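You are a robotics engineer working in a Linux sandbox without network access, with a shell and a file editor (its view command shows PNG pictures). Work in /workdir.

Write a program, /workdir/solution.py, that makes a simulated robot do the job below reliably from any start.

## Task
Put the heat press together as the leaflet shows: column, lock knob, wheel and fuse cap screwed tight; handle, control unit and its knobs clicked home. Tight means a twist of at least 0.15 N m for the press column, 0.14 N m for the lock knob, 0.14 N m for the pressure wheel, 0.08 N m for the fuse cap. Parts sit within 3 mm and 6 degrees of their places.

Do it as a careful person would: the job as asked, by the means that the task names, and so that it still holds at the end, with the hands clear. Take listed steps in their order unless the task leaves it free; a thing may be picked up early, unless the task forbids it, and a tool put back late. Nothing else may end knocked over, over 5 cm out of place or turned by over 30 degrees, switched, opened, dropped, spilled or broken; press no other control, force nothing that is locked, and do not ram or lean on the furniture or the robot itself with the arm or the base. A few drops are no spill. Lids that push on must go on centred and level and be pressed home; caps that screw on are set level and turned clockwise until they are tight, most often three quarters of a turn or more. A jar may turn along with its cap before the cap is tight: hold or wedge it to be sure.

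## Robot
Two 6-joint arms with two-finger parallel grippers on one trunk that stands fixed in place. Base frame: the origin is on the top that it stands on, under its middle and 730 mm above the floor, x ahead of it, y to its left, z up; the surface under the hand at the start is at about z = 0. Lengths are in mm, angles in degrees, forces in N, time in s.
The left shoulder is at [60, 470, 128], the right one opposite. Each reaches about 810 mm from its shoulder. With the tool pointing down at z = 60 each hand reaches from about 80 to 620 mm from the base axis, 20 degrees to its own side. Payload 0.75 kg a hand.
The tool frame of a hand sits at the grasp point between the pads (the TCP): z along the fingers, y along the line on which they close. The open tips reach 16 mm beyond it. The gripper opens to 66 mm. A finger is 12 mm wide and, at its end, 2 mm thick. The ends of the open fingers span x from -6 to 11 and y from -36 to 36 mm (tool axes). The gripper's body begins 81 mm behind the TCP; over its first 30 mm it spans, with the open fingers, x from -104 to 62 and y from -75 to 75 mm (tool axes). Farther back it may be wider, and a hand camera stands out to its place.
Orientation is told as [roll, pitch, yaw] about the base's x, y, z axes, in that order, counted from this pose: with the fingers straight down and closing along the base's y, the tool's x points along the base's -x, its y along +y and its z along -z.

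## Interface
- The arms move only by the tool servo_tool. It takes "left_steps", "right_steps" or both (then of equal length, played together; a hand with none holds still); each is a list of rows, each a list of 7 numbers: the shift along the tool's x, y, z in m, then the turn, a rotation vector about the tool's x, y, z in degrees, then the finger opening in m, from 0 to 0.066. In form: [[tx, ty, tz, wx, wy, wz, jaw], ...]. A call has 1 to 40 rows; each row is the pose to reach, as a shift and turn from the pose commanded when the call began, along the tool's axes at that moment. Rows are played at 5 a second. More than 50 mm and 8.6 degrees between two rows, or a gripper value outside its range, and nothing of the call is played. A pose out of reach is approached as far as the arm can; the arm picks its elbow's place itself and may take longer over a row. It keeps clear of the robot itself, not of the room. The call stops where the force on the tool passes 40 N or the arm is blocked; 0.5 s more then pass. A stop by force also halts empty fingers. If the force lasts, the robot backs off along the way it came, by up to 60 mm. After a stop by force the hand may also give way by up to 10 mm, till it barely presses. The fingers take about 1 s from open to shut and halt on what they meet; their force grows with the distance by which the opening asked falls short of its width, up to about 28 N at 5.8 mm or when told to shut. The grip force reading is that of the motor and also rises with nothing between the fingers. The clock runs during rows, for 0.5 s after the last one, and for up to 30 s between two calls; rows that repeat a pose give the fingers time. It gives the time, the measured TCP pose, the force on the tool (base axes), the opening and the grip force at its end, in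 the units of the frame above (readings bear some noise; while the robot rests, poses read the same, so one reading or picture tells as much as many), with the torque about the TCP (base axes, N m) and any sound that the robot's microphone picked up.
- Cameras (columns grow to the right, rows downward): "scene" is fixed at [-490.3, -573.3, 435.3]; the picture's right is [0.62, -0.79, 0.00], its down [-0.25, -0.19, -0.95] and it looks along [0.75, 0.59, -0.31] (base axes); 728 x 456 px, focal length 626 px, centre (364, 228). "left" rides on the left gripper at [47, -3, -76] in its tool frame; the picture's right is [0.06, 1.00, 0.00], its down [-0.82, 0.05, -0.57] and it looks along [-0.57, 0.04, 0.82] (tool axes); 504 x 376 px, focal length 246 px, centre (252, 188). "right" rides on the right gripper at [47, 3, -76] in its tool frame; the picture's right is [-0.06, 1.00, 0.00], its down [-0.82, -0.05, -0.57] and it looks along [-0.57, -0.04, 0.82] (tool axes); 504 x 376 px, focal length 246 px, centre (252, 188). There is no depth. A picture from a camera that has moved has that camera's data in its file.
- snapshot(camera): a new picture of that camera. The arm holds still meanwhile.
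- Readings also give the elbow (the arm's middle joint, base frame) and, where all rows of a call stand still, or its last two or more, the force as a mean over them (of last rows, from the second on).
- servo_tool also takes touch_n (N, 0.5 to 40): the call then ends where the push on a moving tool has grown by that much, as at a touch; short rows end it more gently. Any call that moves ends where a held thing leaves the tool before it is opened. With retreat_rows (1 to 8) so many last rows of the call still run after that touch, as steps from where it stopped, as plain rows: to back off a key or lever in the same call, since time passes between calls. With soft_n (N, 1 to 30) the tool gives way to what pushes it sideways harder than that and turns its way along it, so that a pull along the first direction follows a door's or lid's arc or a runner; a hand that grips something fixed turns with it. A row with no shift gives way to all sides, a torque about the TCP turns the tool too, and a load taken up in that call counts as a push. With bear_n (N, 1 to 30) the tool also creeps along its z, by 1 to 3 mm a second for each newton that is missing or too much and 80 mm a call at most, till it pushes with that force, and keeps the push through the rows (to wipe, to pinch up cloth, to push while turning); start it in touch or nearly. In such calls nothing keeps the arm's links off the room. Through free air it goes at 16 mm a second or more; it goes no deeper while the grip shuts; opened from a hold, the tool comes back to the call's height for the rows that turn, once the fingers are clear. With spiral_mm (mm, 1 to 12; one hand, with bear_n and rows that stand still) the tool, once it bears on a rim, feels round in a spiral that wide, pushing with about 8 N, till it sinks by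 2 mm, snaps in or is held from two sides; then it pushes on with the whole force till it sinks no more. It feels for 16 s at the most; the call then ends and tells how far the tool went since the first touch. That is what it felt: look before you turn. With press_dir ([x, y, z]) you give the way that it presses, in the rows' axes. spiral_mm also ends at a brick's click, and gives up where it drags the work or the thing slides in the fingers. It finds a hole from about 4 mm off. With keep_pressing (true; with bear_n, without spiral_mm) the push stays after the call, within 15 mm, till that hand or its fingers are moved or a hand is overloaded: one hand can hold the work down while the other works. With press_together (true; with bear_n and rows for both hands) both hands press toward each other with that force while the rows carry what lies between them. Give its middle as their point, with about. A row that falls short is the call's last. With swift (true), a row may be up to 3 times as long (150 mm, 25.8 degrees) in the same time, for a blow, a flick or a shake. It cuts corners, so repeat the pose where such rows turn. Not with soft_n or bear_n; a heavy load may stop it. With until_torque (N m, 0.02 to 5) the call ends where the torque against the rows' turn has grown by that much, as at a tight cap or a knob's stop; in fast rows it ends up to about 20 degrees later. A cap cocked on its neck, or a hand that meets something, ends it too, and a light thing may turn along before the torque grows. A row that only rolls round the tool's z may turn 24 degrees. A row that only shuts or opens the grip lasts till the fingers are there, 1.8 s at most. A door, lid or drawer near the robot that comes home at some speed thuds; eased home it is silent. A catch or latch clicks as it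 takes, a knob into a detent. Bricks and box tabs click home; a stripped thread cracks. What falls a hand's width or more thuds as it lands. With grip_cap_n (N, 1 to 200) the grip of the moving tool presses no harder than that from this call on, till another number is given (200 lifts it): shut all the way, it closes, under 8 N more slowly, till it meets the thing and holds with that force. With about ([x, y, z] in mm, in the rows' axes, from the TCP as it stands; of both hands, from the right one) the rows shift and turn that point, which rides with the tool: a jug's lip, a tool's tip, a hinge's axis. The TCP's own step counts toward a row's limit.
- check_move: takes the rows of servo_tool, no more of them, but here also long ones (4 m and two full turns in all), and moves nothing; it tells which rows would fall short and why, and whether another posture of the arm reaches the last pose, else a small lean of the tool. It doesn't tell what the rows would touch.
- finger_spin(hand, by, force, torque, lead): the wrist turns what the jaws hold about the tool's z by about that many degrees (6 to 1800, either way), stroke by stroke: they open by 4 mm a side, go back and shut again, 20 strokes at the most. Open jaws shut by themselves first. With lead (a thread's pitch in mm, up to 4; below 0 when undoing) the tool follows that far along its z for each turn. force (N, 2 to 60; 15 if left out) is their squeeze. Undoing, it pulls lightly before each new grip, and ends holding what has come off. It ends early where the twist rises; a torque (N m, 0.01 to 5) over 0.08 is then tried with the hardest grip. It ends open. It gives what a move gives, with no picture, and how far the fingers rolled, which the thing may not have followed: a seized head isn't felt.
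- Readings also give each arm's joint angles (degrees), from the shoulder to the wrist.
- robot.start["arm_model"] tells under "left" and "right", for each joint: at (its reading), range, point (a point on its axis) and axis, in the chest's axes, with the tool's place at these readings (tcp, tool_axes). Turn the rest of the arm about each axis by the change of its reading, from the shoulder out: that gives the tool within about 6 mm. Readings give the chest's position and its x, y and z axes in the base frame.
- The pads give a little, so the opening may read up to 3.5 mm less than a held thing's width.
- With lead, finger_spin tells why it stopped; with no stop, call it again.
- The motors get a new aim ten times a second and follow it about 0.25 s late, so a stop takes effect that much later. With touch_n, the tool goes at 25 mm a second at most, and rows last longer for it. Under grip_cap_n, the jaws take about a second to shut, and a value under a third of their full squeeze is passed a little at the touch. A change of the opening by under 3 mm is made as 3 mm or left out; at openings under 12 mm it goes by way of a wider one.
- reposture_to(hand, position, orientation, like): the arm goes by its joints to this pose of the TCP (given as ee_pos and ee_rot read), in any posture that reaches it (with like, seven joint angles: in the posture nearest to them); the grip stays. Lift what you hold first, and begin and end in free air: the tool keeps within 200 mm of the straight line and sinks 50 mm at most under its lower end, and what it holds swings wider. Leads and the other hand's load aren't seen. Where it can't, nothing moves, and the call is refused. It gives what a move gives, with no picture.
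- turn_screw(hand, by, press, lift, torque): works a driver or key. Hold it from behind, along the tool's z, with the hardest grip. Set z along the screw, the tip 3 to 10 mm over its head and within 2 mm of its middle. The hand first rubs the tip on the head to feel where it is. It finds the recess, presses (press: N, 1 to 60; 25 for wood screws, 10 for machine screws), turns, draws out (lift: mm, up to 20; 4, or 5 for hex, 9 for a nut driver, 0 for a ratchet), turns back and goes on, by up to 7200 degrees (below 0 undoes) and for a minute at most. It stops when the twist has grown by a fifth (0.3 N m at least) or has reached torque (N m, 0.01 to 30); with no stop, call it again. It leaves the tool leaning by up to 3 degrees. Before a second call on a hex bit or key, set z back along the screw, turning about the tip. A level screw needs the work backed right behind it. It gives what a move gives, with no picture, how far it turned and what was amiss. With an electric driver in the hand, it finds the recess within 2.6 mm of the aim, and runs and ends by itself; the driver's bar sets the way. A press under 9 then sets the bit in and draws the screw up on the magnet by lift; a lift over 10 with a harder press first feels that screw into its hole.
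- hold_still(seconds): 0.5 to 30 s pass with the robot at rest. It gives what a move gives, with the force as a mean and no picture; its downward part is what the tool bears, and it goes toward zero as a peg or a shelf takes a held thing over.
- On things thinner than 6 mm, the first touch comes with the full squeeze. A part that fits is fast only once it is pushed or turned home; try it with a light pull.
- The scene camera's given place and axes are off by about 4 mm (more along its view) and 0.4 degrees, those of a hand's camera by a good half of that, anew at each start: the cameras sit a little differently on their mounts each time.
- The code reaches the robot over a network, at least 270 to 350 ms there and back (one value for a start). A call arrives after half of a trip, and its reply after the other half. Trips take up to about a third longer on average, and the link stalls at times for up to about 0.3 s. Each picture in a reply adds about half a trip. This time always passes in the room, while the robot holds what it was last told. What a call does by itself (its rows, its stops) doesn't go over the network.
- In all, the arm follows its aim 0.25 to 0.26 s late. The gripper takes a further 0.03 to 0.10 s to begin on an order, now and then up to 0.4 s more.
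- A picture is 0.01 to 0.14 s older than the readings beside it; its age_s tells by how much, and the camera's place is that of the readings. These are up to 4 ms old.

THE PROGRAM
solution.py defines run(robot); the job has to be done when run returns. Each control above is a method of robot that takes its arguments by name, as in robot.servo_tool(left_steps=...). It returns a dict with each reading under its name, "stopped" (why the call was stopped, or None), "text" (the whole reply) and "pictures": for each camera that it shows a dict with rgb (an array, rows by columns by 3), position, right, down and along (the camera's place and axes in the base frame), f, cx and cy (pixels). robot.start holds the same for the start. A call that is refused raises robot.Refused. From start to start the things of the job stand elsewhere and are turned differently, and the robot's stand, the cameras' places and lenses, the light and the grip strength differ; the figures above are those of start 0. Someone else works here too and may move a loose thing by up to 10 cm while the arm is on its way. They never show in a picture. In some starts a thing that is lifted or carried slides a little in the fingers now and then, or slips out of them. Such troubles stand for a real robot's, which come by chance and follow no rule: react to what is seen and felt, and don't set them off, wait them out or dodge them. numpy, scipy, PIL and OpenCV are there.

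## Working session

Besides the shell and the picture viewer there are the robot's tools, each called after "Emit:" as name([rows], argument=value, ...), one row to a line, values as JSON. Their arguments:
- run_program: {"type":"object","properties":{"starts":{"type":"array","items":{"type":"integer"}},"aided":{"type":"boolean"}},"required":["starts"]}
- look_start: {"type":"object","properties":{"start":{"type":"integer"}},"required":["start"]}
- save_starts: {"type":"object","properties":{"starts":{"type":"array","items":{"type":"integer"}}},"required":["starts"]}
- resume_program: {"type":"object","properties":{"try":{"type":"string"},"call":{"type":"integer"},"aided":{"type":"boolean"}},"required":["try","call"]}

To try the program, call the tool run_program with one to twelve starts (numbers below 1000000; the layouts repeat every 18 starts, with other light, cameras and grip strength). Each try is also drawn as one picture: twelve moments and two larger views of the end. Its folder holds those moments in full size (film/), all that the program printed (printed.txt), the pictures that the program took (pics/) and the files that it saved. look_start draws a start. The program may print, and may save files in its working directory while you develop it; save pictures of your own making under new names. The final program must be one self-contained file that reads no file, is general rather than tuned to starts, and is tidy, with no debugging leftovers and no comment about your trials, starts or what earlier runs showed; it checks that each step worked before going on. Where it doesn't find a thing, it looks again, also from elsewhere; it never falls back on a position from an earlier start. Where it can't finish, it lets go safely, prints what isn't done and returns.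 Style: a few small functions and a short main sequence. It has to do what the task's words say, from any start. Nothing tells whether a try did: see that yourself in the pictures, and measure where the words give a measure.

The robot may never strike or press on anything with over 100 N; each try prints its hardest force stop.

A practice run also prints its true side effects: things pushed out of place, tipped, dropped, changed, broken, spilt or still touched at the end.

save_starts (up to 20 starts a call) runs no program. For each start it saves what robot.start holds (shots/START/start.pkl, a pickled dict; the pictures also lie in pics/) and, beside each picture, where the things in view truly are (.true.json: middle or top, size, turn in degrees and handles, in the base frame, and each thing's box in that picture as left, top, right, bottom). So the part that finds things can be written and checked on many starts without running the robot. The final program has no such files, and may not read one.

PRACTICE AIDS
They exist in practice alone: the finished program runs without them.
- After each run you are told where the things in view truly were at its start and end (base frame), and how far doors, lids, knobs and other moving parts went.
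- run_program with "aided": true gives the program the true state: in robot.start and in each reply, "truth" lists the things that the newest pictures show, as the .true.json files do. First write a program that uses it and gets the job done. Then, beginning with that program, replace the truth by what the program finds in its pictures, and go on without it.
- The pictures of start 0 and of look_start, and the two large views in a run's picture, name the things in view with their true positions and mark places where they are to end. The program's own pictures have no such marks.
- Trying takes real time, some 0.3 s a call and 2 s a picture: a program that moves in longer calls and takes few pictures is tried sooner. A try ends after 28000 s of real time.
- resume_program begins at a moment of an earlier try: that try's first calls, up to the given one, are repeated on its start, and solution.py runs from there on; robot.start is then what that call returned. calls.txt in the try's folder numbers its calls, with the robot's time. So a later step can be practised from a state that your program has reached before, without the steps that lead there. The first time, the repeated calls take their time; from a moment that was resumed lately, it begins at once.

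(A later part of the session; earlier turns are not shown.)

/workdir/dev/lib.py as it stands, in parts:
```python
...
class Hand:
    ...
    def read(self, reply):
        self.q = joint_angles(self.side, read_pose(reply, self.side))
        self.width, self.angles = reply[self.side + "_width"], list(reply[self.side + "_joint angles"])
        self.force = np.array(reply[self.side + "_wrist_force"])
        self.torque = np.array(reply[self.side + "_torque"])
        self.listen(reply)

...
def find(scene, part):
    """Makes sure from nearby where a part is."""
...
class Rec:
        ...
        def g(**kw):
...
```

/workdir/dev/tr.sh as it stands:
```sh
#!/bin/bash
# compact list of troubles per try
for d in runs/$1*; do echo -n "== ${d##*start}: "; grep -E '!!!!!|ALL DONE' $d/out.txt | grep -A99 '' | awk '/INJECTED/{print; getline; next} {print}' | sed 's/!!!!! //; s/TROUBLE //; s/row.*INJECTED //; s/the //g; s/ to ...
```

View /workdir/view/m.png

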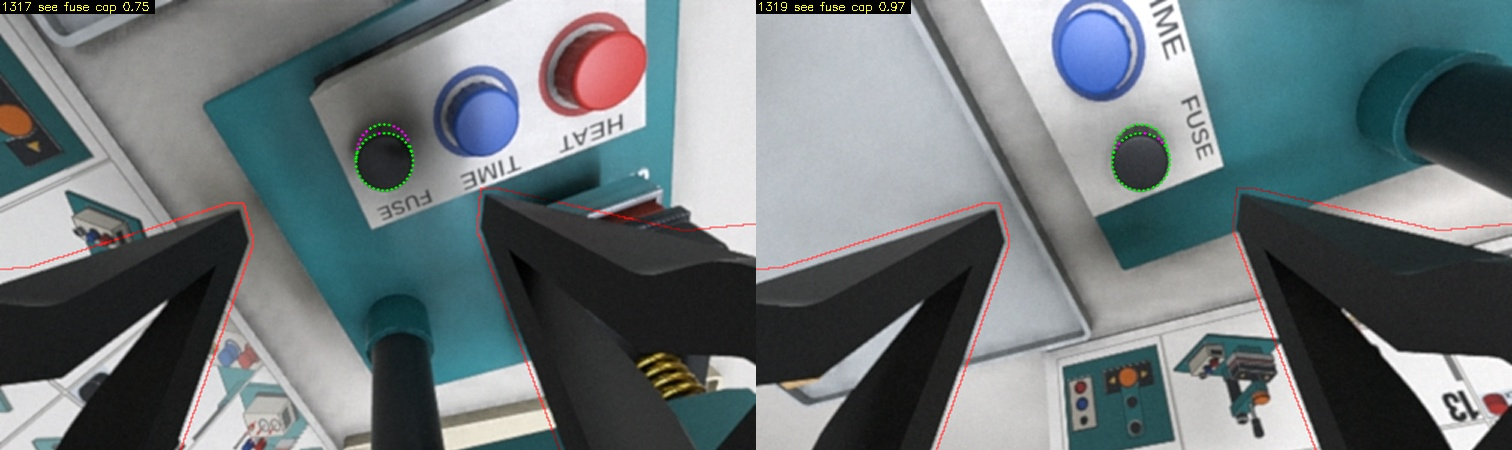

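```bash
cd /workdir; for r in 044 046 049 054; do dev/tr.sh $r | awk -v r=$r '{n=gsub(/fuse does not go home/,""); printf "%s ", n} END{print " <- "r}'; done; F='settle\|locate'; echo 85; grep -B8 -A10 "TROUBLE 65" runs/054_start85/out.txt | grep -v "settle" | cut -c1-200; echo 93; grep -B5 -A6 "TROUBLE 329\|TROUBLE 422" runs/054_start93/out.txt | grep -v "settle"| cut -c1-200; echo 84; grep -B6 -A3 "TROUBLE 369" runs/054_start84/out.txt | grep -v "settle"| cut -c1-200
```

```text
0 1 0 0 0 0 0 0 0 0  <- 044
0 0 0 0 0 0 0 0 1 0  <- 046
0 0 0 0 0 0 0 0 0 0  <- 049
0 2 0 0 0 0 1 1 1 0  <- 054
85
 53 see press column q0.90 n199 d[ 0.5 -1.4  2.8 -0.2 -0.  -1.1]
 53 see press column q0.88 n196 d[ 0.1  0.   2.6  0.  -0.   0. ]
##### press column left cost 0 lean 0 True
 55 see press column q0.77 n212 d[-0.  -0.3  0.8 -0.   0.   0. ]
 61 see press column q0.84 n339 d[-0.1  0.2  1.6 -0.1 -0.   0.1]
   at grasp [ 0.3  -0.37  0.13  0.    0.34  0.35]
   width 23.1
   [63 servo_tool t=174.7] stopped in row 7 (left hand): the held thing left the tool; the commanded pose is now the measured one
!!!!! TROUBLE 65 the press column is not between the fingers
 72 locate press column: 0.36 s0.45 q0.79 (451 261) U-1 | 0.27 s0.35 q0.78 (451 261) U-31 | 0.27 s0.35 q0.78 (451 261) U-1
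 72 see press column q0.82 n161 d[-0.4  0.3 -0.7 -0.1 -0.1  0. ]
 72 see press column q0.88 n154 d[-0.7  0.6  1.7  0.   0.2  0. ]
##### press column left cost 1 lean 0 True
 74 see press column q0.75 n172 d[-0.4  0.1  0.1  0.  -0.1  0. ]
 79 see press column q0.85 n267 d[-0.4  0.3  1.6  0.   0.1 -0. ]
   at grasp [-0.59  0.49 -0.32 -0.16  0.22 -0.12]
   width 23.1
 82 load press column q0.78 n175 d[ 0.1 -0.6  0.2 -0.4  0.1  0. ]
93
 324 see silicone pad q0.99 n180 d[-0.  -0.3 -0.2  0.   0.   0. ]
   at grasp [ 0.02 -0.35  0.35 -0.55  0.26 -0.09]
   width 47.8
   [328 servo_tool t=710.1] stopped in row 16 (left hand): the held thing left the tool; the commanded pose is now the measured one
!!!!! TROUBLE 329 the left hand was stopped on its way
 336 locate silicone pad: 0.74 s1.02 q0.73 (326 336) U18 | 0.10 s0.27 q0.39 (314 340) L105 | 0.10 s0.27 q0.39 (314 340) L-75
 336 see silicone pad q0.72 n124 d[-1.3 -1.9  2.5 -0.1 -0.  -1.6]
 336 see silicone pad q0.74 n125 d[-0.5  0.3  2.2  0.   0.2 -0.7]
##### silicone pad left cost 16 lean 0 True
 338 see silicone pad q0.72 n160 d[-0.3 -0.   2.4 -0.   0.3 -0.1]
--
 418 see coil spring q0.99 n76 d[ 0.1 -0.6 -0.7 -0.  -0.1  0. ]
   at grasp [ 0.67  0.49 -0.04  0.22  0.4  -0.18]
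   width 22.8
   [420 servo_tool t=897.9] stopped in row 7 (left hand): the held thing left the tool; the commanded pose is now the measured one
!!!!! TROUBLE 422 the coil spring is not between the fingers
 429 locate coil spring: 0.56 s0.75 q0.75 (226 338) U0 | 0.26 s0.35 q0.74 (226 338) U-89 | 0.25 s0.49 q0.51 (224 338) L39
 429 see coil spring q0.99 n51 d[-1.1 -1.4 -2.8 -0.1 -0.  -0.1]
 429 see coil spring q1.17 n45 d[ 0.5 -0.3  2.9  0.   0.   0.1]
##### coil spring left cost 39 lean 0 True
 431 see coil spring q1.03 n39 d[ 0.5 -0.2 -2.5 -0.   0.  -0.3]
84
 361 see coil spring q0.82 n45 d[-0.1 -0.6  1.8  0.1 -0.  -0. ]
##### coil spring left cost 67 lean 10 True
 363 see coil spring q1.03 n62 d[-0.  -0.7 -1.  -0.  -0.   0.2]
 368 see coil spring q0.00 n83 d[ 0. -0. -0.  0.  0.  0.]
   at grasp [-0.06  0.27  0.13  0.4   0.83  0.06]
   width 0.0
!!!!! TROUBLE 369 the fingers missed the coil spring
 376 locate coil spring: 0.00 s0.35 q0.00 (118 208) U0
 401 locate coil spring: 0.49 s0.66 q0.74 (102 292) U0 | 0.31 s0.47 q0.66 (102 292) L104
 401 see coil spring q0.91 n21 d[ -3.    0.4 -11.3  -0.    0.    0. ]
```

```bash
cd /workdir; cat > dev/fuse.py <<'EOF'
import re,sys,glob,numpy as np
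for r in sys.argv[1:]:
  for d in sorted(glob.glob('runs/%s_start*'%r)):
    t=open(d+'/out.txt').read()
    if '##### fuse right' not in t and '##### fuse left' not in t: continue
    i=max(t.rfind('##### fuse right'),t.rfind('##### fuse left')); s=t[i:t.find('##### time',i)]
    parts=re.split(r'   press (?=left|right)',s)
    def pushes(x): return [[np.array(g.split(),float) for g in m] for m in re.findall(r'push \[(.*?)\] \[(.*?)\] \[(.*?)\]',x)]
    P=pushes(parts[0]); out='%s %s | in hand %.1f->%.1f side %.1f F%.0f'%(d[5:],s.split('\n')[0][11:-5],P[0][2][2],P[-1][2][2],np.hypot(*P[-1][2][:2]),-P[-1][0][2])
    for x in parts[1:]:
        Q=pushes(x); k=next((j for j in range(1,len(Q)) if Q[j][0][2]<-4),0); big=max(range(1,len(Q)),key=lambda j:(Q[j-1][2][2]-Q[j][2][2])*(j>=k))
        out+=' | %s: at %.1f off %.1f, goes at F%.0f %s'%(x.split('\n')[0],Q[k][2][2],np.hypot(*Q[k][2][:2]),-Q[big][0][2],'JAM' if 'does not' in x else '')
    print(out)
EOF
python3 dev/fuse.py 044 046 049 054
```

```text
044_start54 right cost 84 lean 40 | in hand 15.1->5.7 side 2.1 F19 | left lean 0: at 19.8 off 1.6, goes at F25 
044_start55 right cost 52 lean 30 | in hand 12.2->8.0 side 3.6 F19 | left lean 0: at 22.4 off 0.8, goes at F4 JAM | left lean 0: at 20.7 off 1.3, goes at F4 
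044_start56 right cost 93 lean 30 | in hand 14.9->0.4 side 2.5 F19 | left lean 0: at 17.5 off 0.7, goes at F22 
044_start59 right cost 2 lean 0 | in hand 15.6->6.8 side 0.4 F19 | left lean 0: at 19.4 off 1.2, goes at F4 
044_start62 right cost 16 lean 10 | in hand 15.8->-0.1 side 1.2 F19 | right lean 10: at 10.4 off 0.6, goes at F4 
044_start63 right cost 16 lean 10 | in hand 14.2->0.0 side 0.8 F19 | right lean 10: at 13.2 off 1.9, goes at F4 
044_start65 right cost 83 lean 40 | in hand 14.7->5.9 side 2.1 F19 | left lean 10: at 20.4 off 1.9, goes at F31 
044_start68 right cost 50 lean 20 | in hand 15.8->6.2 side 2.6 F19 | left lean 10: at 20.5 off 1.2, goes at F31 
044_start70 right cost 2 lean 0 | in hand 14.5->-0.9 side 0.4 F16 | right lean 0: at 11.1 off 1.4, goes at F4 
044_start71 left cost 24 lean 10 | in hand 14.7->-0.8 side 0.3 F16 | left lean 0: at 10.9 off 0.5, goes at F4 
046_start57 right cost 32 lean 20 | in hand 15.2->-0.0 side 0.9 F19 | left lean 0: at 11.5 off 0.9, goes at F4 
046_start58 right cost 21 lean 10 | in hand 15.7->0.4 side 1.3 F19 | left lean 0: at 13.1 off 0.4, goes at F4 
046_start60 right cost 28 lean 10 | in hand 13.6->5.5 side 1.8 F19 | left lean 0: at 17.6 off 0.6, goes at F4 
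046_start61 right cost 2 lean 0 | in hand 15.4->-0.1 side 0.1 F16 | left lean 0: at 11.2 off 0.3, goes at F4 
046_start64 right cost 102 lean 40 | in hand 15.2->8.0 side 3.1 F19 | left lean 0: at 21.0 off 1.6, goes at F4 
046_start66 right cost 0 lean 0 | in hand 12.6->6.6 side 1.3 F19 | right lean 0: at 20.1 off 2.0, goes at F4 
046_start67 right cost 77 lean 40 | in hand 11.4->7.1 side 2.9 F19 | left lean 0: at 19.8 off 2.6, goes at F16 
046_start69 right cost 2 lean 0 | in hand 16.1->9.6 side 0.6 F19 | right lean 0: at 21.3 off 1.5, goes at F4 
046_start81 right cost 16 lean 10 | in hand 12.4->-0.5 side 1.3 F19 | right lean 10: at 10.4 off 0.6, goes at F4 JAM | right lean 10: at 3.1 off 1.0, goes at F4 
046_start88 right cost 2 lean 0 | in hand 15.1->-0.1 side 0.6 F13 | right lean 0: at 10.1 off 1.0, goes at F4 
049_start72 right cost 84 lean 40 | in hand 14.3->6.8 side 2.7 F19 | left lean 0: at 21.6 off 2.2, goes at F28 
049_start73 right cost 52 lean 30 | in hand 11.0->5.5 side 2.6 F19 | left lean 0: at 20.6 off 1.5, goes at F22 
049_start74 right cost 93 lean 30 | in hand 13.2->1.7 side 1.6 F19 | left lean 0: at 17.1 off 0.6, goes at F4 
049_start75 right cost 32 lean 20 | in hand 14.7->-0.4 side 1.2 F19 | left lean 0: at 12.3 off 0.4, goes at F4 
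049_start76 right cost 21 lean 10 | in hand 15.5->7.4 side 1.5 F19 | left lean 0: at 21.1 off 1.2, goes at F28 
049_start77 right cost 2 lean 0 | in hand 12.9->3.4 side 0.8 F19 | left lean 0: at 15.3 off 0.3, goes at F4 
049_start78 right cost 28 lean 10 | in hand 15.9->8.2 side 1.7 F19 | left lean 0: at 20.0 off 1.1, goes at F4 
049_start79 right cost 2 lean 0 | in hand 14.0->-1.0 side 0.4 F13 | left lean 0: at 10.8 off 0.8, goes at F4 
049_start80 right cost 16 lean 10 | in hand 14.4->8.2 side 1.5 F19 | right lean 10: at 19.6 off 0.2, goes at F4 
049_start89 left cost 24 lean 10 | in hand 14.1->-1.3 side 1.3 F13 | left lean 0: at 7.3 off 0.2, goes at F4 
054_start82 right cost 102 lean 40 | in hand 14.9->0.3 side 1.6 F19 | left lean 0: at 14.0 off 1.6, goes at F4 
054_start83 right cost 82 lean 40 | in hand 13.2->7.9 side 2.3 F19 | left lean 10: at 21.2 off 2.0, goes at F4 JAM | left lean 10: at 19.0 off 2.0, goes at F4 JAM | left lean 10: at 14.8 off 2.2, goes at F4 
054_start84 right cost 0 lean 0 | in hand 14.9->-0.4 side 0.6 F10 | right lean 0: at 4.7 off 0.4, goes at F4 
054_start85 right cost 77 lean 40 | in hand 12.1->7.8 side 3.5 F19 | left lean 0: at 22.0 off 2.4, goes at F25 
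054_start86 right cost 49 lean 20 | in hand 14.4->7.4 side 2.5 F19 | left lean 0: at 19.6 off 1.0, goes at F4 
054_start87 right cost 2 lean 0 | in hand 13.9->-0.4 side 0.5 F16 | right lean 0: at 10.7 off 1.3, goes at F4 
054_start90 right cost 84 lean 40 | in hand 14.8->8.7 side 3.4 F19 | left lean 0: at 23.0 off 2.3, goes at F4 JAM | left lean 0: at 20.9 off 0.9, goes at F28 
054_start91 right cost 52 lean 30 | in hand 15.3->6.5 side 2.8 F19 | left lean 0: at 21.9 off 1.3, goes at F4 JAM | left lean 0: at 15.2 off 0.9, goes at F4 
054_start92 right cost 92 lean 30 | in hand 13.3->9.1 side 3.4 F19 | left lean 0: at 21.8 off 1.1, goes at F4 JAM | left lean 0: at 18.2 off 0.1, goes at F16 
054_start93 right cost 32 lean 20 | in hand 15.0->3.7 side 1.5 F19 | left lean 0: at 16.2 off 0.9, goes at F4 
```

```bash
cd /workdir; cat > dev/final.sh <<'EOF'
#!/bin/bash
cd /workdir; cat src/*.py | grep -v '#D$' | python3 -c "import sys; print(sys.stdin.read().rstrip())" > solution.py; python3 -m py_compile solution.py; wc -l solution.py
EOF
chmod +x dev/final.sh; dev/final.sh; grep -n "#D\|_robot\|P(\|truth\|open(\|pickle\|print(" solution.py; python3 -m pyflakes solution.py 2>&1 | head; python3 - <<'EOF'
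import ast,builtins,collections
src=open('/workdir/solution.py').read(); t=ast.parse(src)
loads=collections.Counter(n.id for n in ast.walk(t) if isinstance(n,ast.Name) and isinstance(n.ctx,ast.Load))
attrs=collections.Counter(n.attr for n in ast.walk(t) if isinstance(n,ast.Attribute) and isinstance(n.ctx,ast.Load))
stores={n.id for n in ast.walk(t) if isinstance(n,ast.Name) and isinstance(n.ctx,ast.Store)}
defs={n.name for n in ast.walk(t) if isinstance(n,(ast.FunctionDef,ast.ClassDef))}
args={a.arg for n in ast.walk(t) if isinstance(n,ast.arguments) for a in n.args+n.kwonlyargs+[x for x in (n.vararg,n.kwarg) if x]}
imps={(a.asname or a.name) for n in ast.walk(t) if isinstance(n,(ast.Import,ast.ImportFrom)) for a in n.names}
exc={n.name for n in ast.walk(t) if isinstance(n,ast.ExceptHandler) and n.name}
print('undefined',set(loads)-stores-defs-args-imps-exc-set(dir(builtins)))
print('unused',[x for x in stores|defs|imps if not loads[x] and not attrs[x]])
for f in ast.walk(t):
    if isinstance(f,ast.FunctionDef):
        L={n.id for n in ast.walk(f) if isinstance(n,ast.Name) and isinstance(n.ctx,ast.Load)}
        S={n.id for n in ast.walk(f) if isinstance(n,ast.Name) and isinstance(n.ctx,ast.Store)}|{a.arg for a in f.args.args}
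        if S-L-{'_','self'}: print(f.name,S-L-{'_','self'})
print(sorted(((f.end_lineno-f.lineno+1,f.name) for f in ast.walk(t) if isinstance(f,ast.FunctionDef)),reverse=True)[:8], max(map(len,src.split('\n'))))
EOF
grep -n "^ *# \|  # " solution.py | grep -v -- "-----" | cut -c1-170
```

```text
1875 solution.py
1873:        print(f"Gave up: {trouble}. Not fitted: {', '.join(part.name for part in to_do) or 'nothing'}.")
python3.13: No module named pyflakes
undefined set()
unused ['__post_init__', '__init__', '_']
[(36, 'screw_tight'), (34, 'swing'), (27, 'snap_to_edges'), (27, 'sight_load'), (26, 'locate'), (23, 'lower'), (22, 'take_hold'), (21, 'visible_outline')] 121
82:# The joints are kept off their stops, the straight elbow and the straight wrist.
156:        # An edge is its two ends, the normals of its two faces and whether it is a crease.
198:    carrier: "Part" = None      # the part that gives it its place
199:    seat: np.ndarray = None     # that place, in the carrier's frame
200:    entry: float = 0.           # how far above the seat it meets the carrier
201:    rest: float = 0.            # how far above the seat it is first let go
202:    width: float = 0.           # between the fingers
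203:    hold: float = 0.            # height of the grip
204:    weight: float = 0.          # N
205:    squeeze: float = 200.       # N that the grip may have
206:    turns: int = 24             # in how many ways round its z it looks the same
207:    reversible: bool = False    # whether it is the same end for end
208:    pitch: float = 0.           # of its thread
209:    twist: float = 0.           # N m that make it tight
211:    stand: tuple = ()           # the wooden block that it comes in
250:ARM_HOLE = np.array([55., 0, 0])        # for the column
251:COLUMN_SHOULDER = 27.       # how far above its seat the press arm meets the column's full width
315:# What the hands keep away from: the wall, the robot's own mast and feet, the leaflet and the trays' rims.
544:PAD_POINT = np.array([4., 0., 9.])      # where the fingers hold a part, in the tool's frame
546:# An arm's errors: six joint offsets, then the twists of its shoulder and of its camera's mount.
548:DRIFT_SIGMAS = np.r_[np.zeros(6), .4, .4, .15, np.zeros(9)]     # from one posture to the next
549:# By how much friction keeps each joint behind its command.
552:JOINT_GIVE = np.array([1.33, .216, .252, 2.7, 1.55, 5.5])       # degrees for a N m
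665:        for before, twist in zip(twists, twists[1:]):       # a turn counts on beyond half a circle
688:                self.other.command = None       # a stop resets the commands of both arms
752:        with suppress(Trouble):     # the commanded pose drifts a little from call to call
781:            limit = 4 - .6 * force[2] * norm(start[:2, 2])      # a leaning wrist gives way sideways
803:        self.fallen = {}        # the poses at which parts have slipped out of the fingers
804:        self.tried = {part: [] for part in PARTS}       # the poses at which it has been sought in vain
901:        if part is SPRING:      # its coils leave gaps in the outline
912:# What it costs to come within so many cells of a thing and so many mm below its top.
927:            if top > 80 and cv2.contourArea(outline) < 25:      # a spike could slip between points
1055:    checks: tuple = field(compare=False, default=())        # what the robot has yet to agree to
1068:    middle = 25 * (part is ARM)     # held far from the column, the arm tips and jams on it
1161:        del scene.poses[part]       # it may have been mistaken
1230:    def merit(moved):       # a picture shows height poorly, so a change of it needs strong evidence
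1236:    if part is PAD:     # the grip squashes its outline
1269:    centred = from_twist(miss * (1, 0, 1, 0, 1, 0))     # the fingers square the part between them
1294:        if part.long:       # a long part swings in the fingers if one of its ends catches
1323:        if norm((hand.tool @ hand.grasp - scene.seat(part))[:2, 3]) < 7:       # or it has slid off beside its place
1342:    for angle in (60, -60) if part in (PLATEN, UNIT) else ():       # held square, these hide the base
1348:    if part is COLUMN:      # it sinks so little into its hole
1393:    for most in (32, 10) if part is FUSE else (32,):     # a light second touch shows that the tips didn't slip off
1475:                SPRING, LOCK, GRIP, CAP]       # what is found is no longer mistaken for a later one
1476:# The deviations of a part that rests level, of one that may rest on an edge, and of one seen propped up.
1484:    if colour == "mirror":      # it has no colour, but a slender thing stands out from the ground
1793:        if final and part.pressed:      # the fuse only as far as the fingers can follow it
1822:    if part is FUSE:        # in its holder it can be felt, but not seen
1833:        if hand.load and not hand.grips(hand.load, hand.grasp):     # it will be looked for below the hand
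```

```bash
cd /workdir; cp solution.py dev/final_v1.py; rm -rf runs/050_*/pics; md5sum solution.py
```

```text
b6c8a77fd95c0b4de59a42026226cb8e  solution.py
```

Emit:
run_program(starts=[94,95,96,97,98,99,101,106,107,108])

```text
start 94: the program ran to its end; ended at 1270 s after 600 calls; force stops 0; side effects: none; picture: runs/055_start94/film.png
truly, at the start (base frame, mm): heat press base middle [366.0, 93.0, 25.0], turned -172.0 degrees; lower platen middle [235.0, 441.0, 15.0], turned -90.0 degrees; silicone pad middle [315.0, 341.0, 11.0], turned 94.0 degrees; heater head middle [365.0, 480.0, 54.0], turned 3.0 degrees; coil spring middle [122.0, 289.0, 13.0], turned -40.0 degrees; spacer tube middle [145.0, 310.0, 17.0], turned -118.0 degrees; press arm middle [478.0, 417.0, 18.0], turned 0.0 degrees; fuse middle [385.0, -285.0, 21.0], turned -90.0 degrees; press column middle [474.0, 297.0, 73.0], turned -90.0 degrees; lock knob middle [135.0, -127.0, 12.0], turned -63.0 degrees; pressure wheel middle [104.0, -323.0, 12.0], turned 87.0 degrees; handle grip middle [136.0, -46.0, 13.0], turned -157.0 degrees; control unit middle [425.0, -125.0, 34.0], turned -90.0 degrees; heat knob middle [292.0, -114.0, 13.0], turned -11.0 degrees; fuse cap middle [436.0, -181.0, 12.0], turned -73.0 degrees; control tray middle [350.0, -200.0, 13.0], turned -90.0 degrees
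truly, at the end (base frame, mm): heat press base middle [366.0, 93.0, 25.0], turned -172.0 degrees; lower platen middle [400.0, 143.0, 50.0], turned -173.0 degrees; silicone pad middle [400.0, 143.0, 62.0], turned -173.0 degrees; heater head middle [401.0, 142.0, 117.0], turned 8.0 degrees; coil spring middle [402.0, 142.0, 111.0], turned 58.0 degrees; spacer tube middle [415.0, 33.0, 85.0], turned -95.0 degrees; press arm middle [408.0, 88.0, 137.0], turned -173.0 degrees; fuse middle [385.0, -285.0, 21.0], turned -90.0 degrees; press column middle [415.0, 34.0, 99.0], turned -129.0 degrees; lock knob middle [135.0, -127.0, 12.0], turned -63.0 degrees; pressure wheel middle [101.0, -235.0, 12.0], turned 89.0 degrees; handle rod middle [460.0, -285.0, 48.0], turned -90.0 degrees; handle grip middle [136.0, -46.0, 13.0], turned -157.0 degrees; control unit middle [425.0, -125.0, 34.0], turned -90.0 degrees; heat knob middle [292.0, -114.0, 13.0], turned -11.0 degrees; time knob middle [302.0, -365.0, 8.0], turned 99.0 degrees
Gave up: the right hand has no free way. Not fitted: pressure wheel, lock knob, handle rod, handle grip, control unit, fuse, time knob, heat knob, fuse cap.

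start 95: the program ran to its end; ended at 2600 s after 1220 calls; force stops 1, the hardest at 40 N; side effects: none; picture: runs/055_start95/film.png
truly, at the start (base frame, mm): heat press base middle [294.0, 35.0, 25.0], turned 161.0 degrees; lower platen middle [232.0, 392.0, 15.0], turned -90.0 degrees; silicone pad middle [293.0, 273.0, 11.0], turned 12.0 degrees; heater head middle [400.0, 392.0, 54.0], turned -90.0 degrees; coil spring middle [107.0, 220.0, 13.0], turned 77.0 degrees; spacer tube middle [144.0, 365.0, 40.0], turned 158.0 degrees; press arm middle [475.0, 367.0, 18.0], turned 0.0 degrees; fuse middle [385.0, -335.0, 21.0], turned -90.0 degrees; press column middle [465.0, 248.0, 73.0], turned -90.0 degrees; pressure wheel middle [96.0, -145.0, 12.0], turned 168.0 degrees; handle rod middle [460.0, -335.0, 48.0], turned -90.0 degrees; handle grip middle [165.0, -360.0, 13.0], turned 40.0 degrees; control unit middle [425.0, -175.0, 34.0], turned -90.0 degrees; heat knob middle [315.0, -170.0, 13.0], turned -90.0 degrees; time knob middle [544.0, -382.0, 8.0], turned -115.0 degrees; control tray middle [350.0, -250.0, 13.0], turned -90.0 degrees
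truly, at the end (base frame, mm): heat press base middle [294.0, 35.0, 25.0], turned 161.0 degrees; lower platen middle [347.0, 65.0, 50.0], turned -18.0 degrees; silicone pad middle [347.0, 65.0, 62.0], turned -18.0 degrees; heater head middle [346.0, 65.0, 117.0], turned 160.0 degrees; coil spring middle [346.0, 64.0, 111.0], turned 117.0 degrees; spacer tube middle [311.0, -39.0, 85.0], turned -29.0 degrees; press arm middle [328.0, 12.0, 137.0], turned 161.0 degrees; lock knob middle [311.0, -39.0, 162.0], turned -4.0 degrees; pressure wheel middle [346.0, 65.0, 162.0], turned -5.0 degrees; handle rod middle [328.0, 13.0, 175.0], turned -48.0 degrees; handle grip middle [328.0, 13.0, 220.0], turned -134.0 degrees; control unit middle [224.0, 70.0, 42.0], turned 161.0 degrees; heat knob middle [235.0, 104.0, 68.0], turned -65.0 degrees; time knob middle [223.0, 68.0, 68.0], turned -44.0 degrees; fuse cap middle [211.0, 34.0, 66.0], turned 67.0 degrees; platen tray middle [350.0, 340.0, 10.0], turned -90.0 degrees

start 96: the program ran to its end; ended at 2531 s after 1132 calls; force stops 1, the hardest at 40 N; side effects: none; picture: runs/055_start96/film.png
truly, at the start (base frame, mm): heat press base middle [330.0, 112.0, 25.0], turned -96.0 degrees; lower platen middle [265.0, 425.0, 15.0], turned 15.0 degrees; silicone pad middle [320.0, 335.0, 11.0], turned -4.0 degrees; heater head middle [400.0, 442.0, 54.0], turned -90.0 degrees; coil spring middle [50.0, 328.0, 13.0], turned 47.0 degrees; spacer tube middle [109.0, 264.0, 40.0], turned 29.0 degrees; press arm middle [475.0, 417.0, 18.0], turned 0.0 degrees; press column middle [465.0, 298.0, 73.0], turned -90.0 degrees; pressure wheel middle [264.0, -93.0, 17.0], turned 34.0 degrees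; handle rod middle [460.0, -285.0, 48.0], turned -90.0 degrees; handle grip middle [124.0, -290.0, 13.0], turned -98.0 degrees; control unit middle [425.0, -125.0, 34.0], turned -90.0 degrees; heat knob middle [331.0, -108.0, 13.0], turned 50.0 degrees; time knob middle [369.0, -180.0, 13.0], turned -19.0 degrees; fuse cap middle [488.0, -369.0, 7.0], turned -140.0 degrees; platen tray middle [350.0, 390.0, 10.0], turned -90.0 degrees
truly, at the end (base frame, mm): heat press base middle [330.0, 112.0, 25.0], turned -96.0 degrees; lower platen middle [290.0, 157.0, 50.0], turned -96.0 degrees; silicone pad middle [290.0, 156.0, 62.0], turned -95.0 degrees; heater head middle [290.0, 157.0, 117.0], turned -98.0 degrees; spacer tube middle [399.0, 144.0, 85.0], turned 53.0 degrees; press arm middle [345.0, 151.0, 137.0], turned -96.0 degrees; pressure wheel middle [290.0, 157.0, 162.0], turned 70.0 degrees; handle grip middle [344.0, 151.0, 220.0], turned -111.0 degrees; control unit middle [311.0, 36.0, 42.0], turned -96.0 degrees; heat knob middle [276.0, 40.0, 68.0], turned -32.0 degrees; time knob middle [313.0, 36.0, 68.0], turned 5.0 degrees; fuse cap middle [349.0, 32.0, 66.0], turned -134.0 degrees; platen tray middle [350.0, 390.0, 10.0], turned -90.0 degrees; control tray middle [350.0, -201.0, 13.0], turned -90.0 degrees

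start 97: the program ran to its end; ended at 2978 s after 1350 calls; force stops 1, the hardest at 42 N; side effects: none; picture: runs/055_start97/film.png
truly, at the start (base frame, mm): heat press base middle [316.0, 32.0, 25.0], turned -166.0 degrees; lower platen middle [232.0, 392.0, 15.0], turned -90.0 degrees; silicone pad middle [315.0, 392.0, 11.0], turned -90.0 degrees; heater head middle [400.0, 392.0, 54.0], turned -90.0 degrees; coil spring middle [309.0, 279.0, 18.0], turned 153.0 degrees; spacer tube middle [58.0, 282.0, 40.0], turned 2.0 degrees; press arm middle [475.0, 367.0, 18.0], turned 0.0 degrees; fuse middle [385.0, -335.0, 21.0], turned -90.0 degrees; press column middle [465.0, 248.0, 73.0], turned -90.0 degrees; lock knob middle [112.0, -114.0, 12.0], turned -2.0 degrees; pressure wheel middle [83.0, -247.0, 12.0], turned 125.0 degrees; handle rod middle [460.0, -335.0, 48.0], turned -90.0 degrees; handle grip middle [231.0, -272.0, 18.0], turned -41.0 degrees; control unit middle [425.0, -175.0, 34.0], turned -90.0 degrees; heat knob middle [315.0, -170.0, 13.0], turned -90.0 degrees; time knob middle [330.0, -235.0, 13.0], turned -139.0 degrees
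truly, at the end (base frame, mm): heat press base middle [317.0, 32.0, 25.0], turned -166.0 degrees; lower platen middle [345.0, 86.0, 50.0], turned 15.0 degrees; silicone pad middle [345.0, 86.0, 62.0], turned 14.0 degrees; heater head middle [343.0, 86.0, 117.0], turned -166.0 degrees; coil spring middle [343.0, 85.0, 111.0], turned 151.0 degrees; spacer tube middle [372.0, -21.0, 85.0], turned -177.0 degrees; press arm middle [357.0, 32.0, 137.0], turned -165.0 degrees; press column middle [371.0, -21.0, 99.0], turned -118.0 degrees; lock knob middle [371.0, -21.0, 162.0], turned -35.0 degrees; pressure wheel middle [343.0, 86.0, 162.0], turned -72.0 degrees; handle rod middle [357.0, 33.0, 175.0], turned -44.0 degrees; handle grip middle [357.0, 33.0, 220.0], turned -100.0 degrees; control unit middle [239.0, 23.0, 42.0], turned -166.0 degrees; heat knob middle [230.0, 58.0, 68.0], turned -76.0 degrees; time knob middle [239.0, 21.0, 68.0], turned -110.0 degrees; fuse cap middle [248.0, -14.0, 66.0], turned -44.0 degrees

start 98: the program ran to its end; ended at 2562 s after 1300 calls; force stops 1, the hardest at 40 N; side effects: none; picture: runs/055_start98/film.png
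truly, at the start (base frame, mm): heat press base middle [348.0, 76.0, 25.0], turned -96.0 degrees; lower platen middle [232.0, 442.0, 15.0], turned -90.0 degrees; silicone pad middle [315.0, 442.0, 11.0], turned -90.0 degrees; heater head middle [400.0, 442.0, 54.0], turned -90.0 degrees; coil spring middle [127.0, 290.0, 13.0], turned -40.0 degrees; spacer tube middle [239.0, 290.0, 45.0], turned 20.0 degrees; press arm middle [475.0, 417.0, 18.0], turned 0.0 degrees; fuse middle [385.0, -285.0, 21.0], turned -90.0 degrees; press column middle [465.0, 298.0, 73.0], turned -90.0 degrees; lock knob middle [210.0, -150.0, 17.0], turned -93.0 degrees; pressure wheel middle [144.0, -221.0, 12.0], turned 151.0 degrees; handle rod middle [460.0, -285.0, 48.0], turned -90.0 degrees; handle grip middle [216.0, -100.0, 18.0], turned 102.0 degrees; control unit middle [425.0, -125.0, 34.0], turned -90.0 degrees; heat knob middle [281.0, -86.0, 13.0], turned -137.0 degrees; time knob middle [342.0, -257.0, 13.0], turned 121.0 degrees
truly, at the end (base frame, mm): heat press base middle [349.0, 76.0, 25.0], turned -96.0 degrees; lower platen middle [308.0, 120.0, 50.0], turned -95.0 degrees; silicone pad middle [308.0, 120.0, 62.0], turned -94.0 degrees; heater head middle [308.0, 119.0, 117.0], turned -96.0 degrees; coil spring middle [308.0, 118.0, 111.0], turned -61.0 degrees; spacer tube middle [417.0, 109.0, 85.0], turned 45.0 degrees; press arm middle [362.0, 114.0, 137.0], turned -95.0 degrees; lock knob middle [417.0, 109.0, 162.0], turned -11.0 degrees; pressure wheel middle [308.0, 119.0, 162.0], turned -79.0 degrees; handle rod middle [362.0, 114.0, 175.0], turned 76.0 degrees; handle grip middle [362.0, 114.0, 220.0], turned -141.0 degrees; control unit middle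 [331.0, -1.0, 42.0], turned -96.0 degrees; heat knob middle [295.0, 3.0, 68.0], turned 142.0 degrees; time knob middle [333.0, -1.0, 68.0], turned 115.0 degrees; fuse cap middle [369.0, -4.0, 66.0], turned -89.0 degrees; platen tray middle [350.0, 390.0, 10.0], turned -90.0 degrees

start 99: the program ran to its end; ended at 2638 s after 1255 calls; force stops 1, the hardest at 40 N; side effects: none; picture: runs/055_start99/film.png
truly, at the start (base frame, mm): heat press base middle [346.0, 66.0, 25.0], turned -93.0 degrees; lower platen middle [232.0, 392.0, 15.0], turned -90.0 degrees; silicone pad middle [315.0, 392.0, 11.0], turned -90.0 degrees; heater head middle [403.0, 362.0, 54.0], turned -87.0 degrees; coil spring middle [245.0, 300.0, 18.0], turned -143.0 degrees; spacer tube middle [130.0, 322.0, 40.0], turned 145.0 degrees; press arm middle [475.0, 367.0, 18.0], turned 0.0 degrees; fuse middle [385.0, -335.0, 21.0], turned -90.0 degrees; press column middle [465.0, 248.0, 73.0], turned -90.0 degrees; lock knob middle [270.0, -229.0, 17.0], turned 8.0 degrees; pressure wheel middle [121.0, -140.0, 12.0], turned -79.0 degrees; handle rod middle [460.0, -335.0, 48.0], turned -90.0 degrees; handle grip middle [132.0, -354.0, 13.0], turned -116.0 degrees; control unit middle [425.0, -175.0, 34.0], turned -90.0 degrees; heat knob middle [474.0, -86.0, 8.0], turned -93.0 degrees; time knob middle [318.0, -281.0, 13.0], turned 56.0 degrees
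truly, at the end (base frame, mm): heat press base middle [346.0, 66.0, 25.0], turned -93.0 degrees; lower platen middle [303.0, 108.0, 50.0], turned -92.0 degrees; silicone pad middle [304.0, 107.0, 62.0], turned 88.0 degrees; heater head middle [303.0, 107.0, 117.0], turned -92.0 degrees; coil spring middle [303.0, 107.0, 111.0], turned -117.0 degrees; spacer tube middle [413.0, 103.0, 85.0], turned -35.0 degrees; press arm middle [358.0, 105.0, 137.0], turned -92.0 degrees; press column middle [413.0, 103.0, 99.0], turned -106.0 degrees; lock knob middle [413.0, 103.0, 162.0], turned 151.0 degrees; pressure wheel middle [303.0, 107.0, 162.0], turned -126.0 degrees; handle rod middle [358.0, 105.0, 175.0], turned 162.0 degrees; handle grip middle [357.0, 105.0, 220.0], turned 170.0 degrees; control unit middle [333.0, -11.0, 42.0], turned -92.0 degrees; heat knob middle [297.0, -10.0, 68.0], turned -170.0 degrees; time knob middle [335.0, -12.0, 68.0], turned 43.0 degrees; fuse cap middle [371.0, -13.0, 66.0], turned -119.0 degrees

start 101: the program ran to its end; ended at 2888 s after 1430 calls; force stops 3, the hardest at 44 N; side effects: none; picture: runs/055_start101/film.png
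truly, at the start (base frame, mm): heat press base middle [357.0, 31.0, 25.0], turned 6.0 degrees; lower platen middle [219.0, 404.0, 15.0], turned -91.0 degrees; silicone pad middle [302.0, 403.0, 11.0], turned -91.0 degrees; heater head middle [373.0, 354.0, 54.0], turned -99.0 degrees; coil spring middle [230.0, 306.0, 18.0], turned 12.0 degrees; spacer tube middle [211.0, 249.0, 45.0], turned -15.0 degrees; press arm middle [461.0, 375.0, 18.0], turned -1.0 degrees; fuse middle [385.0, -335.0, 21.0], turned -90.0 degrees; press column middle [449.0, 256.0, 73.0], turned -91.0 degrees; lock knob middle [101.0, -138.0, 12.0], turned -175.0 degrees; pressure wheel middle [111.0, -332.0, 12.0], turned -168.0 degrees; handle grip middle [262.0, -166.0, 18.0], turned -139.0 degrees; control unit middle [425.0, -175.0, 34.0], turned -90.0 degrees; heat knob middle [342.0, -136.0, 13.0], turned 152.0 degrees; fuse cap middle [375.0, -270.0, 12.0], turned -145.0 degrees; control tray middle [350.0, -250.0, 13.0], turned -90.0 degrees
truly, at the end (base frame, mm): heat press base middle [357.0, 31.0, 25.0], turned 6.0 degrees; lower platen middle [323.0, -18.0, 50.0], turned -173.0 degrees; silicone pad middle [322.0, -19.0, 62.0], turned -173.0 degrees; heater head middle [322.0, -19.0, 117.0], turned -174.0 degrees; coil spring middle [322.0, -20.0, 111.0], turned -133.0 degrees; spacer tube middle [310.0, 91.0, 85.0], turned -10.0 degrees; press arm middle [316.0, 36.0, 137.0], turned 6.0 degrees; lock knob middle [310.0, 91.0, 162.0], turned 9.0 degrees; pressure wheel middle [322.0, -19.0, 162.0], turned -57.0 degrees; handle rod middle [316.0, 36.0, 175.0], turned -53.0 degrees; handle grip middle [316.0, 35.0, 220.0], turned -166.0 degrees; control unit middle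 [436.0, 29.0, 42.0], turned 6.0 degrees; heat knob middle [440.0, -6.0, 68.0], turned 102.0 degrees; time knob middle [436.0, 31.0, 68.0], turned 34.0 degrees; fuse cap middle [432.0, 67.0, 66.0], turned 68.0 degrees; platen tray middle [336.0, 350.0, 10.0], turned -91.0 degrees

start 106: the program ran to its end; ended at 2490 s after 1141 calls; force stops 1, the hardest at 40 N; side effects: none; picture: runs/055_start106/film.png
truly, at the start (base frame, mm): heat press base middle [281.0, -12.0, 25.0], turned -155.0 degrees; lower platen middle [232.0, 342.0, 15.0], turned -90.0 degrees; silicone pad middle [63.0, 246.0, 6.0], turned -137.0 degrees; heater head middle [355.0, 319.0, 54.0], turned 156.0 degrees; coil spring middle [159.0, 163.0, 13.0], turned -67.0 degrees; spacer tube middle [296.0, 227.0, 45.0], turned 17.0 degrees; press arm middle [475.0, 317.0, 18.0], turned 0.0 degrees; fuse middle [385.0, -385.0, 21.0], turned -90.0 degrees; press column middle [465.0, 198.0, 73.0], turned -90.0 degrees; lock knob middle [68.0, -338.0, 12.0], turned 76.0 degrees; pressure wheel middle [268.0, -414.0, 17.0], turned -57.0 degrees; handle rod middle [460.0, -385.0, 48.0], turned -90.0 degrees; handle grip middle [59.0, -258.0, 13.0], turned -137.0 degrees; control unit middle [425.0, -225.0, 34.0], turned -90.0 degrees; heat knob middle [315.0, -220.0, 13.0], turned -90.0 degrees; time knob middle [358.0, -330.0, 13.0], turned 28.0 degrees
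truly, at the end (base frame, mm): heat press base middle [281.0, -12.0, 25.0], turned -155.0 degrees; lower platen middle [298.0, 45.0, 50.0], turned 25.0 degrees; silicone pad middle [298.0, 45.0, 62.0], turned 25.0 degrees; heater head middle [299.0, 45.0, 117.0], turned -155.0 degrees; coil spring middle [300.0, 45.0, 111.0], turned -24.0 degrees; spacer tube middle [344.0, -54.0, 85.0], turned 13.0 degrees; press arm middle [322.0, -4.0, 137.0], turned -155.0 degrees; lock knob middle [344.0, -54.0, 162.0], turned -159.0 degrees; pressure wheel middle [299.0, 45.0, 162.0], turned 11.0 degrees; handle rod middle [321.0, -4.0, 175.0], turned -49.0 degrees; handle grip middle [321.0, -4.0, 220.0], turned -97.0 degrees; control unit middle [206.0, -35.0, 42.0], turned -155.0 degrees; heat knob middle [191.0, -2.0, 68.0], turned -51.0 degrees; time knob middle [207.0, -37.0, 68.0], turned 81.0 degrees; fuse cap middle [222.0, -70.0, 66.0], turned -29.0 degrees; control tray middle [350.0, -300.0, 13.0], turned -90.0 degrees

start 107: the program ran to its end; ended at 3060 s after 1736 calls; force stops 2, the hardest at 40 N; side effects: none; picture: runs/055_start107/film.png
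truly, at the start (base frame, mm): heat press base middle [362.0, 66.0, 25.0], turned 9.0 degrees; lower platen middle [232.0, 392.0, 15.0], turned -90.0 degrees; silicone pad middle [315.0, 392.0, 11.0], turned -90.0 degrees; heater head middle [392.0, 345.0, 54.0], turned -102.0 degrees; coil spring middle [122.0, 227.0, 13.0], turned 11.0 degrees; press arm middle [475.0, 367.0, 18.0], turned 0.0 degrees; fuse middle [385.0, -335.0, 21.0], turned -90.0 degrees; press column middle [465.0, 248.0, 73.0], turned -90.0 degrees; lock knob middle [176.0, -169.0, 14.0], turned -152.0 degrees; pressure wheel middle [162.0, -293.0, 12.0], turned 136.0 degrees; handle rod middle [460.0, -335.0, 48.0], turned -90.0 degrees; handle grip middle [245.0, -299.0, 18.0], turned -11.0 degrees; control unit middle [425.0, -175.0, 34.0], turned -90.0 degrees; heat knob middle [341.0, -148.0, 13.0], turned 99.0 degrees; time knob middle [415.0, -317.0, 13.0], turned 58.0 degrees; fuse cap middle [311.0, -289.0, 12.0], turned 1.0 degrees
truly, at the end (base frame, mm): heat press base middle [362.0, 66.0, 25.0], turned 8.0 degrees; lower platen middle [329.0, 16.0, 50.0], turned 9.0 degrees; silicone pad middle [330.0, 16.0, 62.0], turned -171.0 degrees; heater head middle [329.0, 16.0, 117.0], turned -172.0 degrees; spacer tube middle [313.0, 125.0, 85.0], turned -121.0 degrees; press arm middle [321.0, 70.0, 137.0], turned 8.0 degrees; lock knob middle [313.0, 125.0, 162.0], turned 98.0 degrees; pressure wheel middle [329.0, 16.0, 162.0], turned 10.0 degrees; handle rod middle [321.0, 70.0, 175.0], turned -35.0 degrees; handle grip middle [321.0, 70.0, 220.0], turned -45.0 degrees; control unit middle [441.0, 68.0, 42.0], turned 9.0 degrees; heat knob middle [446.0, 33.0, 68.0], turned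 94.0 degrees; time knob middle [441.0, 70.0, 68.0], turned -36.0 degrees; fuse cap middle [435.0, 106.0, 66.0], turned 54.0 degrees; platen tray middle [350.0, 340.0, 10.0], turned -90.0 degrees; control tray middle [350.0, -250.0, 13.0], turned -90.0 degrees

start 108: the program ran to its end; ended at 2814 s after 1405 calls; force stops 1, the hardest at 44 N; side effects: none; picture: runs/055_start108/film.png
truly, at the start (base frame, mm): heat press base middle [263.0, 98.0, 25.0], turned 10.0 degrees; lower platen middle [231.0, 439.0, 15.0], turned -90.0 degrees; silicone pad middle [314.0, 439.0, 11.0], turned -90.0 degrees; heater head middle [399.0, 438.0, 54.0], turned -90.0 degrees; coil spring middle [69.0, 317.0, 13.0], turned 160.0 degrees; spacer tube middle [140.0, 312.0, 40.0], turned -3.0 degrees; press arm middle [474.0, 413.0, 18.0], turned 0.0 degrees; fuse middle [385.0, -285.0, 21.0], turned -90.0 degrees; press column middle [463.0, 294.0, 73.0], turned -90.0 degrees; lock knob middle [146.0, -72.0, 12.0], turned 87.0 degrees; pressure wheel middle [50.0, -141.0, 12.0], turned -143.0 degrees; handle rod middle [460.0, -285.0, 48.0], turned -90.0 degrees; handle grip middle [115.0, -136.0, 13.0], turned 176.0 degrees; control unit middle [425.0, -125.0, 34.0], turned -90.0 degrees; heat knob middle [305.0, -85.0, 13.0], turned 140.0 degrees; time knob middle [383.0, -355.0, 8.0], turned -79.0 degrees
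truly, at the end (base frame, mm): heat press base middle [263.0, 98.0, 25.0], turned 10.0 degrees; lower platen middle [232.0, 47.0, 50.0], turned 11.0 degrees; silicone pad middle [232.0, 47.0, 62.0], turned 11.0 degrees; heater head middle [231.0, 46.0, 117.0], turned -171.0 degrees; coil spring middle [231.0, 46.0, 111.0], turned 170.0 degrees; spacer tube middle [212.0, 155.0, 85.0], turned 24.0 degrees; press arm middle [222.0, 101.0, 137.0], turned 10.0 degrees; lock knob middle [213.0, 155.0, 162.0], turned 79.0 degrees; pressure wheel middle [232.0, 46.0, 162.0], turned -135.0 degrees; handle rod middle [222.0, 101.0, 175.0], turned -52.0 degrees; handle grip middle [222.0, 100.0, 220.0], turned 107.0 degrees; control unit middle [342.0, 102.0, 42.0], turned 10.0 degrees; heat knob middle [348.0, 66.0, 68.0], turned 139.0 degrees; time knob middle [342.0, 104.0, 68.0], turned 117.0 degrees; fuse cap middle [336.0, 139.0, 66.0], turned 116.0 degrees; platen tray middle [348.0, 387.0, 10.0], turned -90.0 degrees
```

```bash
cd /workdir; ls runs/055_start94; tail -45 runs/055_start94/calls.txt | cut -c1-200; ls runs/055_start94/pics | tail -12; cat runs/055_start94/pics/$(ls runs/055_start94/pics | grep json | tail -1)
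```

```text
calls.txt
film
film.png
pics
printed.txt
solution.py
556 1185.5 s servo_tool
557 1185.9 s snapshot
558 1188.3 s servo_tool
559 1188.7 s snapshot
560 1190.9 s servo_tool
561 1193.2 s servo_tool
562 1196.2 s servo_tool
563 1196.5 s snapshot
564 1200.6 s servo_tool
565 1201.8 s reposture_to
566 1206.4 s servo_tool
567 1206.8 s snapshot
568 1211.3 s servo_tool
569 1211.7 s snapshot
570 1214.8 s servo_tool
571 1215.1 s snapshot
572 1216.9 s check_move
573 1217.2 s check_move
574 1217.6 s check_move
575 1217.9 s check_move
576 1218.9 s check_move
577 1219.8 s check_move
578 1220.2 s check_move
579 1221.1 s check_move
580 1222.1 s check_move
581 1222.4 s check_move
582 1224.8 s servo_tool
583 1225.2 s snapshot
584 1227.2 s servo_tool
585 1229.9 s servo_tool
586 1232.5 s servo_tool
587 1234.9 s servo_tool
588 1237.7 s servo_tool
589 1240.1 s servo_tool
590 1242.9 s servo_tool
591 1245.3 s servo_tool
592 1248.0 s servo_tool
593 1250.7 s servo_tool
594 1253.4 s servo_tool
595 1256.0 s servo_tool
596 1258.8 s servo_tool
597 1261.4 s servo_tool
598 1264.1 s servo_tool
599 1266.8 s servo_tool
600 1269.5 s servo_tool
611_left.json
611_left.png
615_left.json
615_left.png
619_right.json
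619_right.png
621_right.json
621_right.png
623_right.json
623_right.png
636_right.json
636_right.png
{"position": [89.7, -328.7, 141.9], "right": [-0.8039, 0.5948, -0.0066], "down": [0.5708, 0.7745, 0.2729], "along": [0.1675, 0.2156, -0.9621], "f": 246.4, "cx": 252.0, "cy": 188.0, "age_s": 0.056}
```

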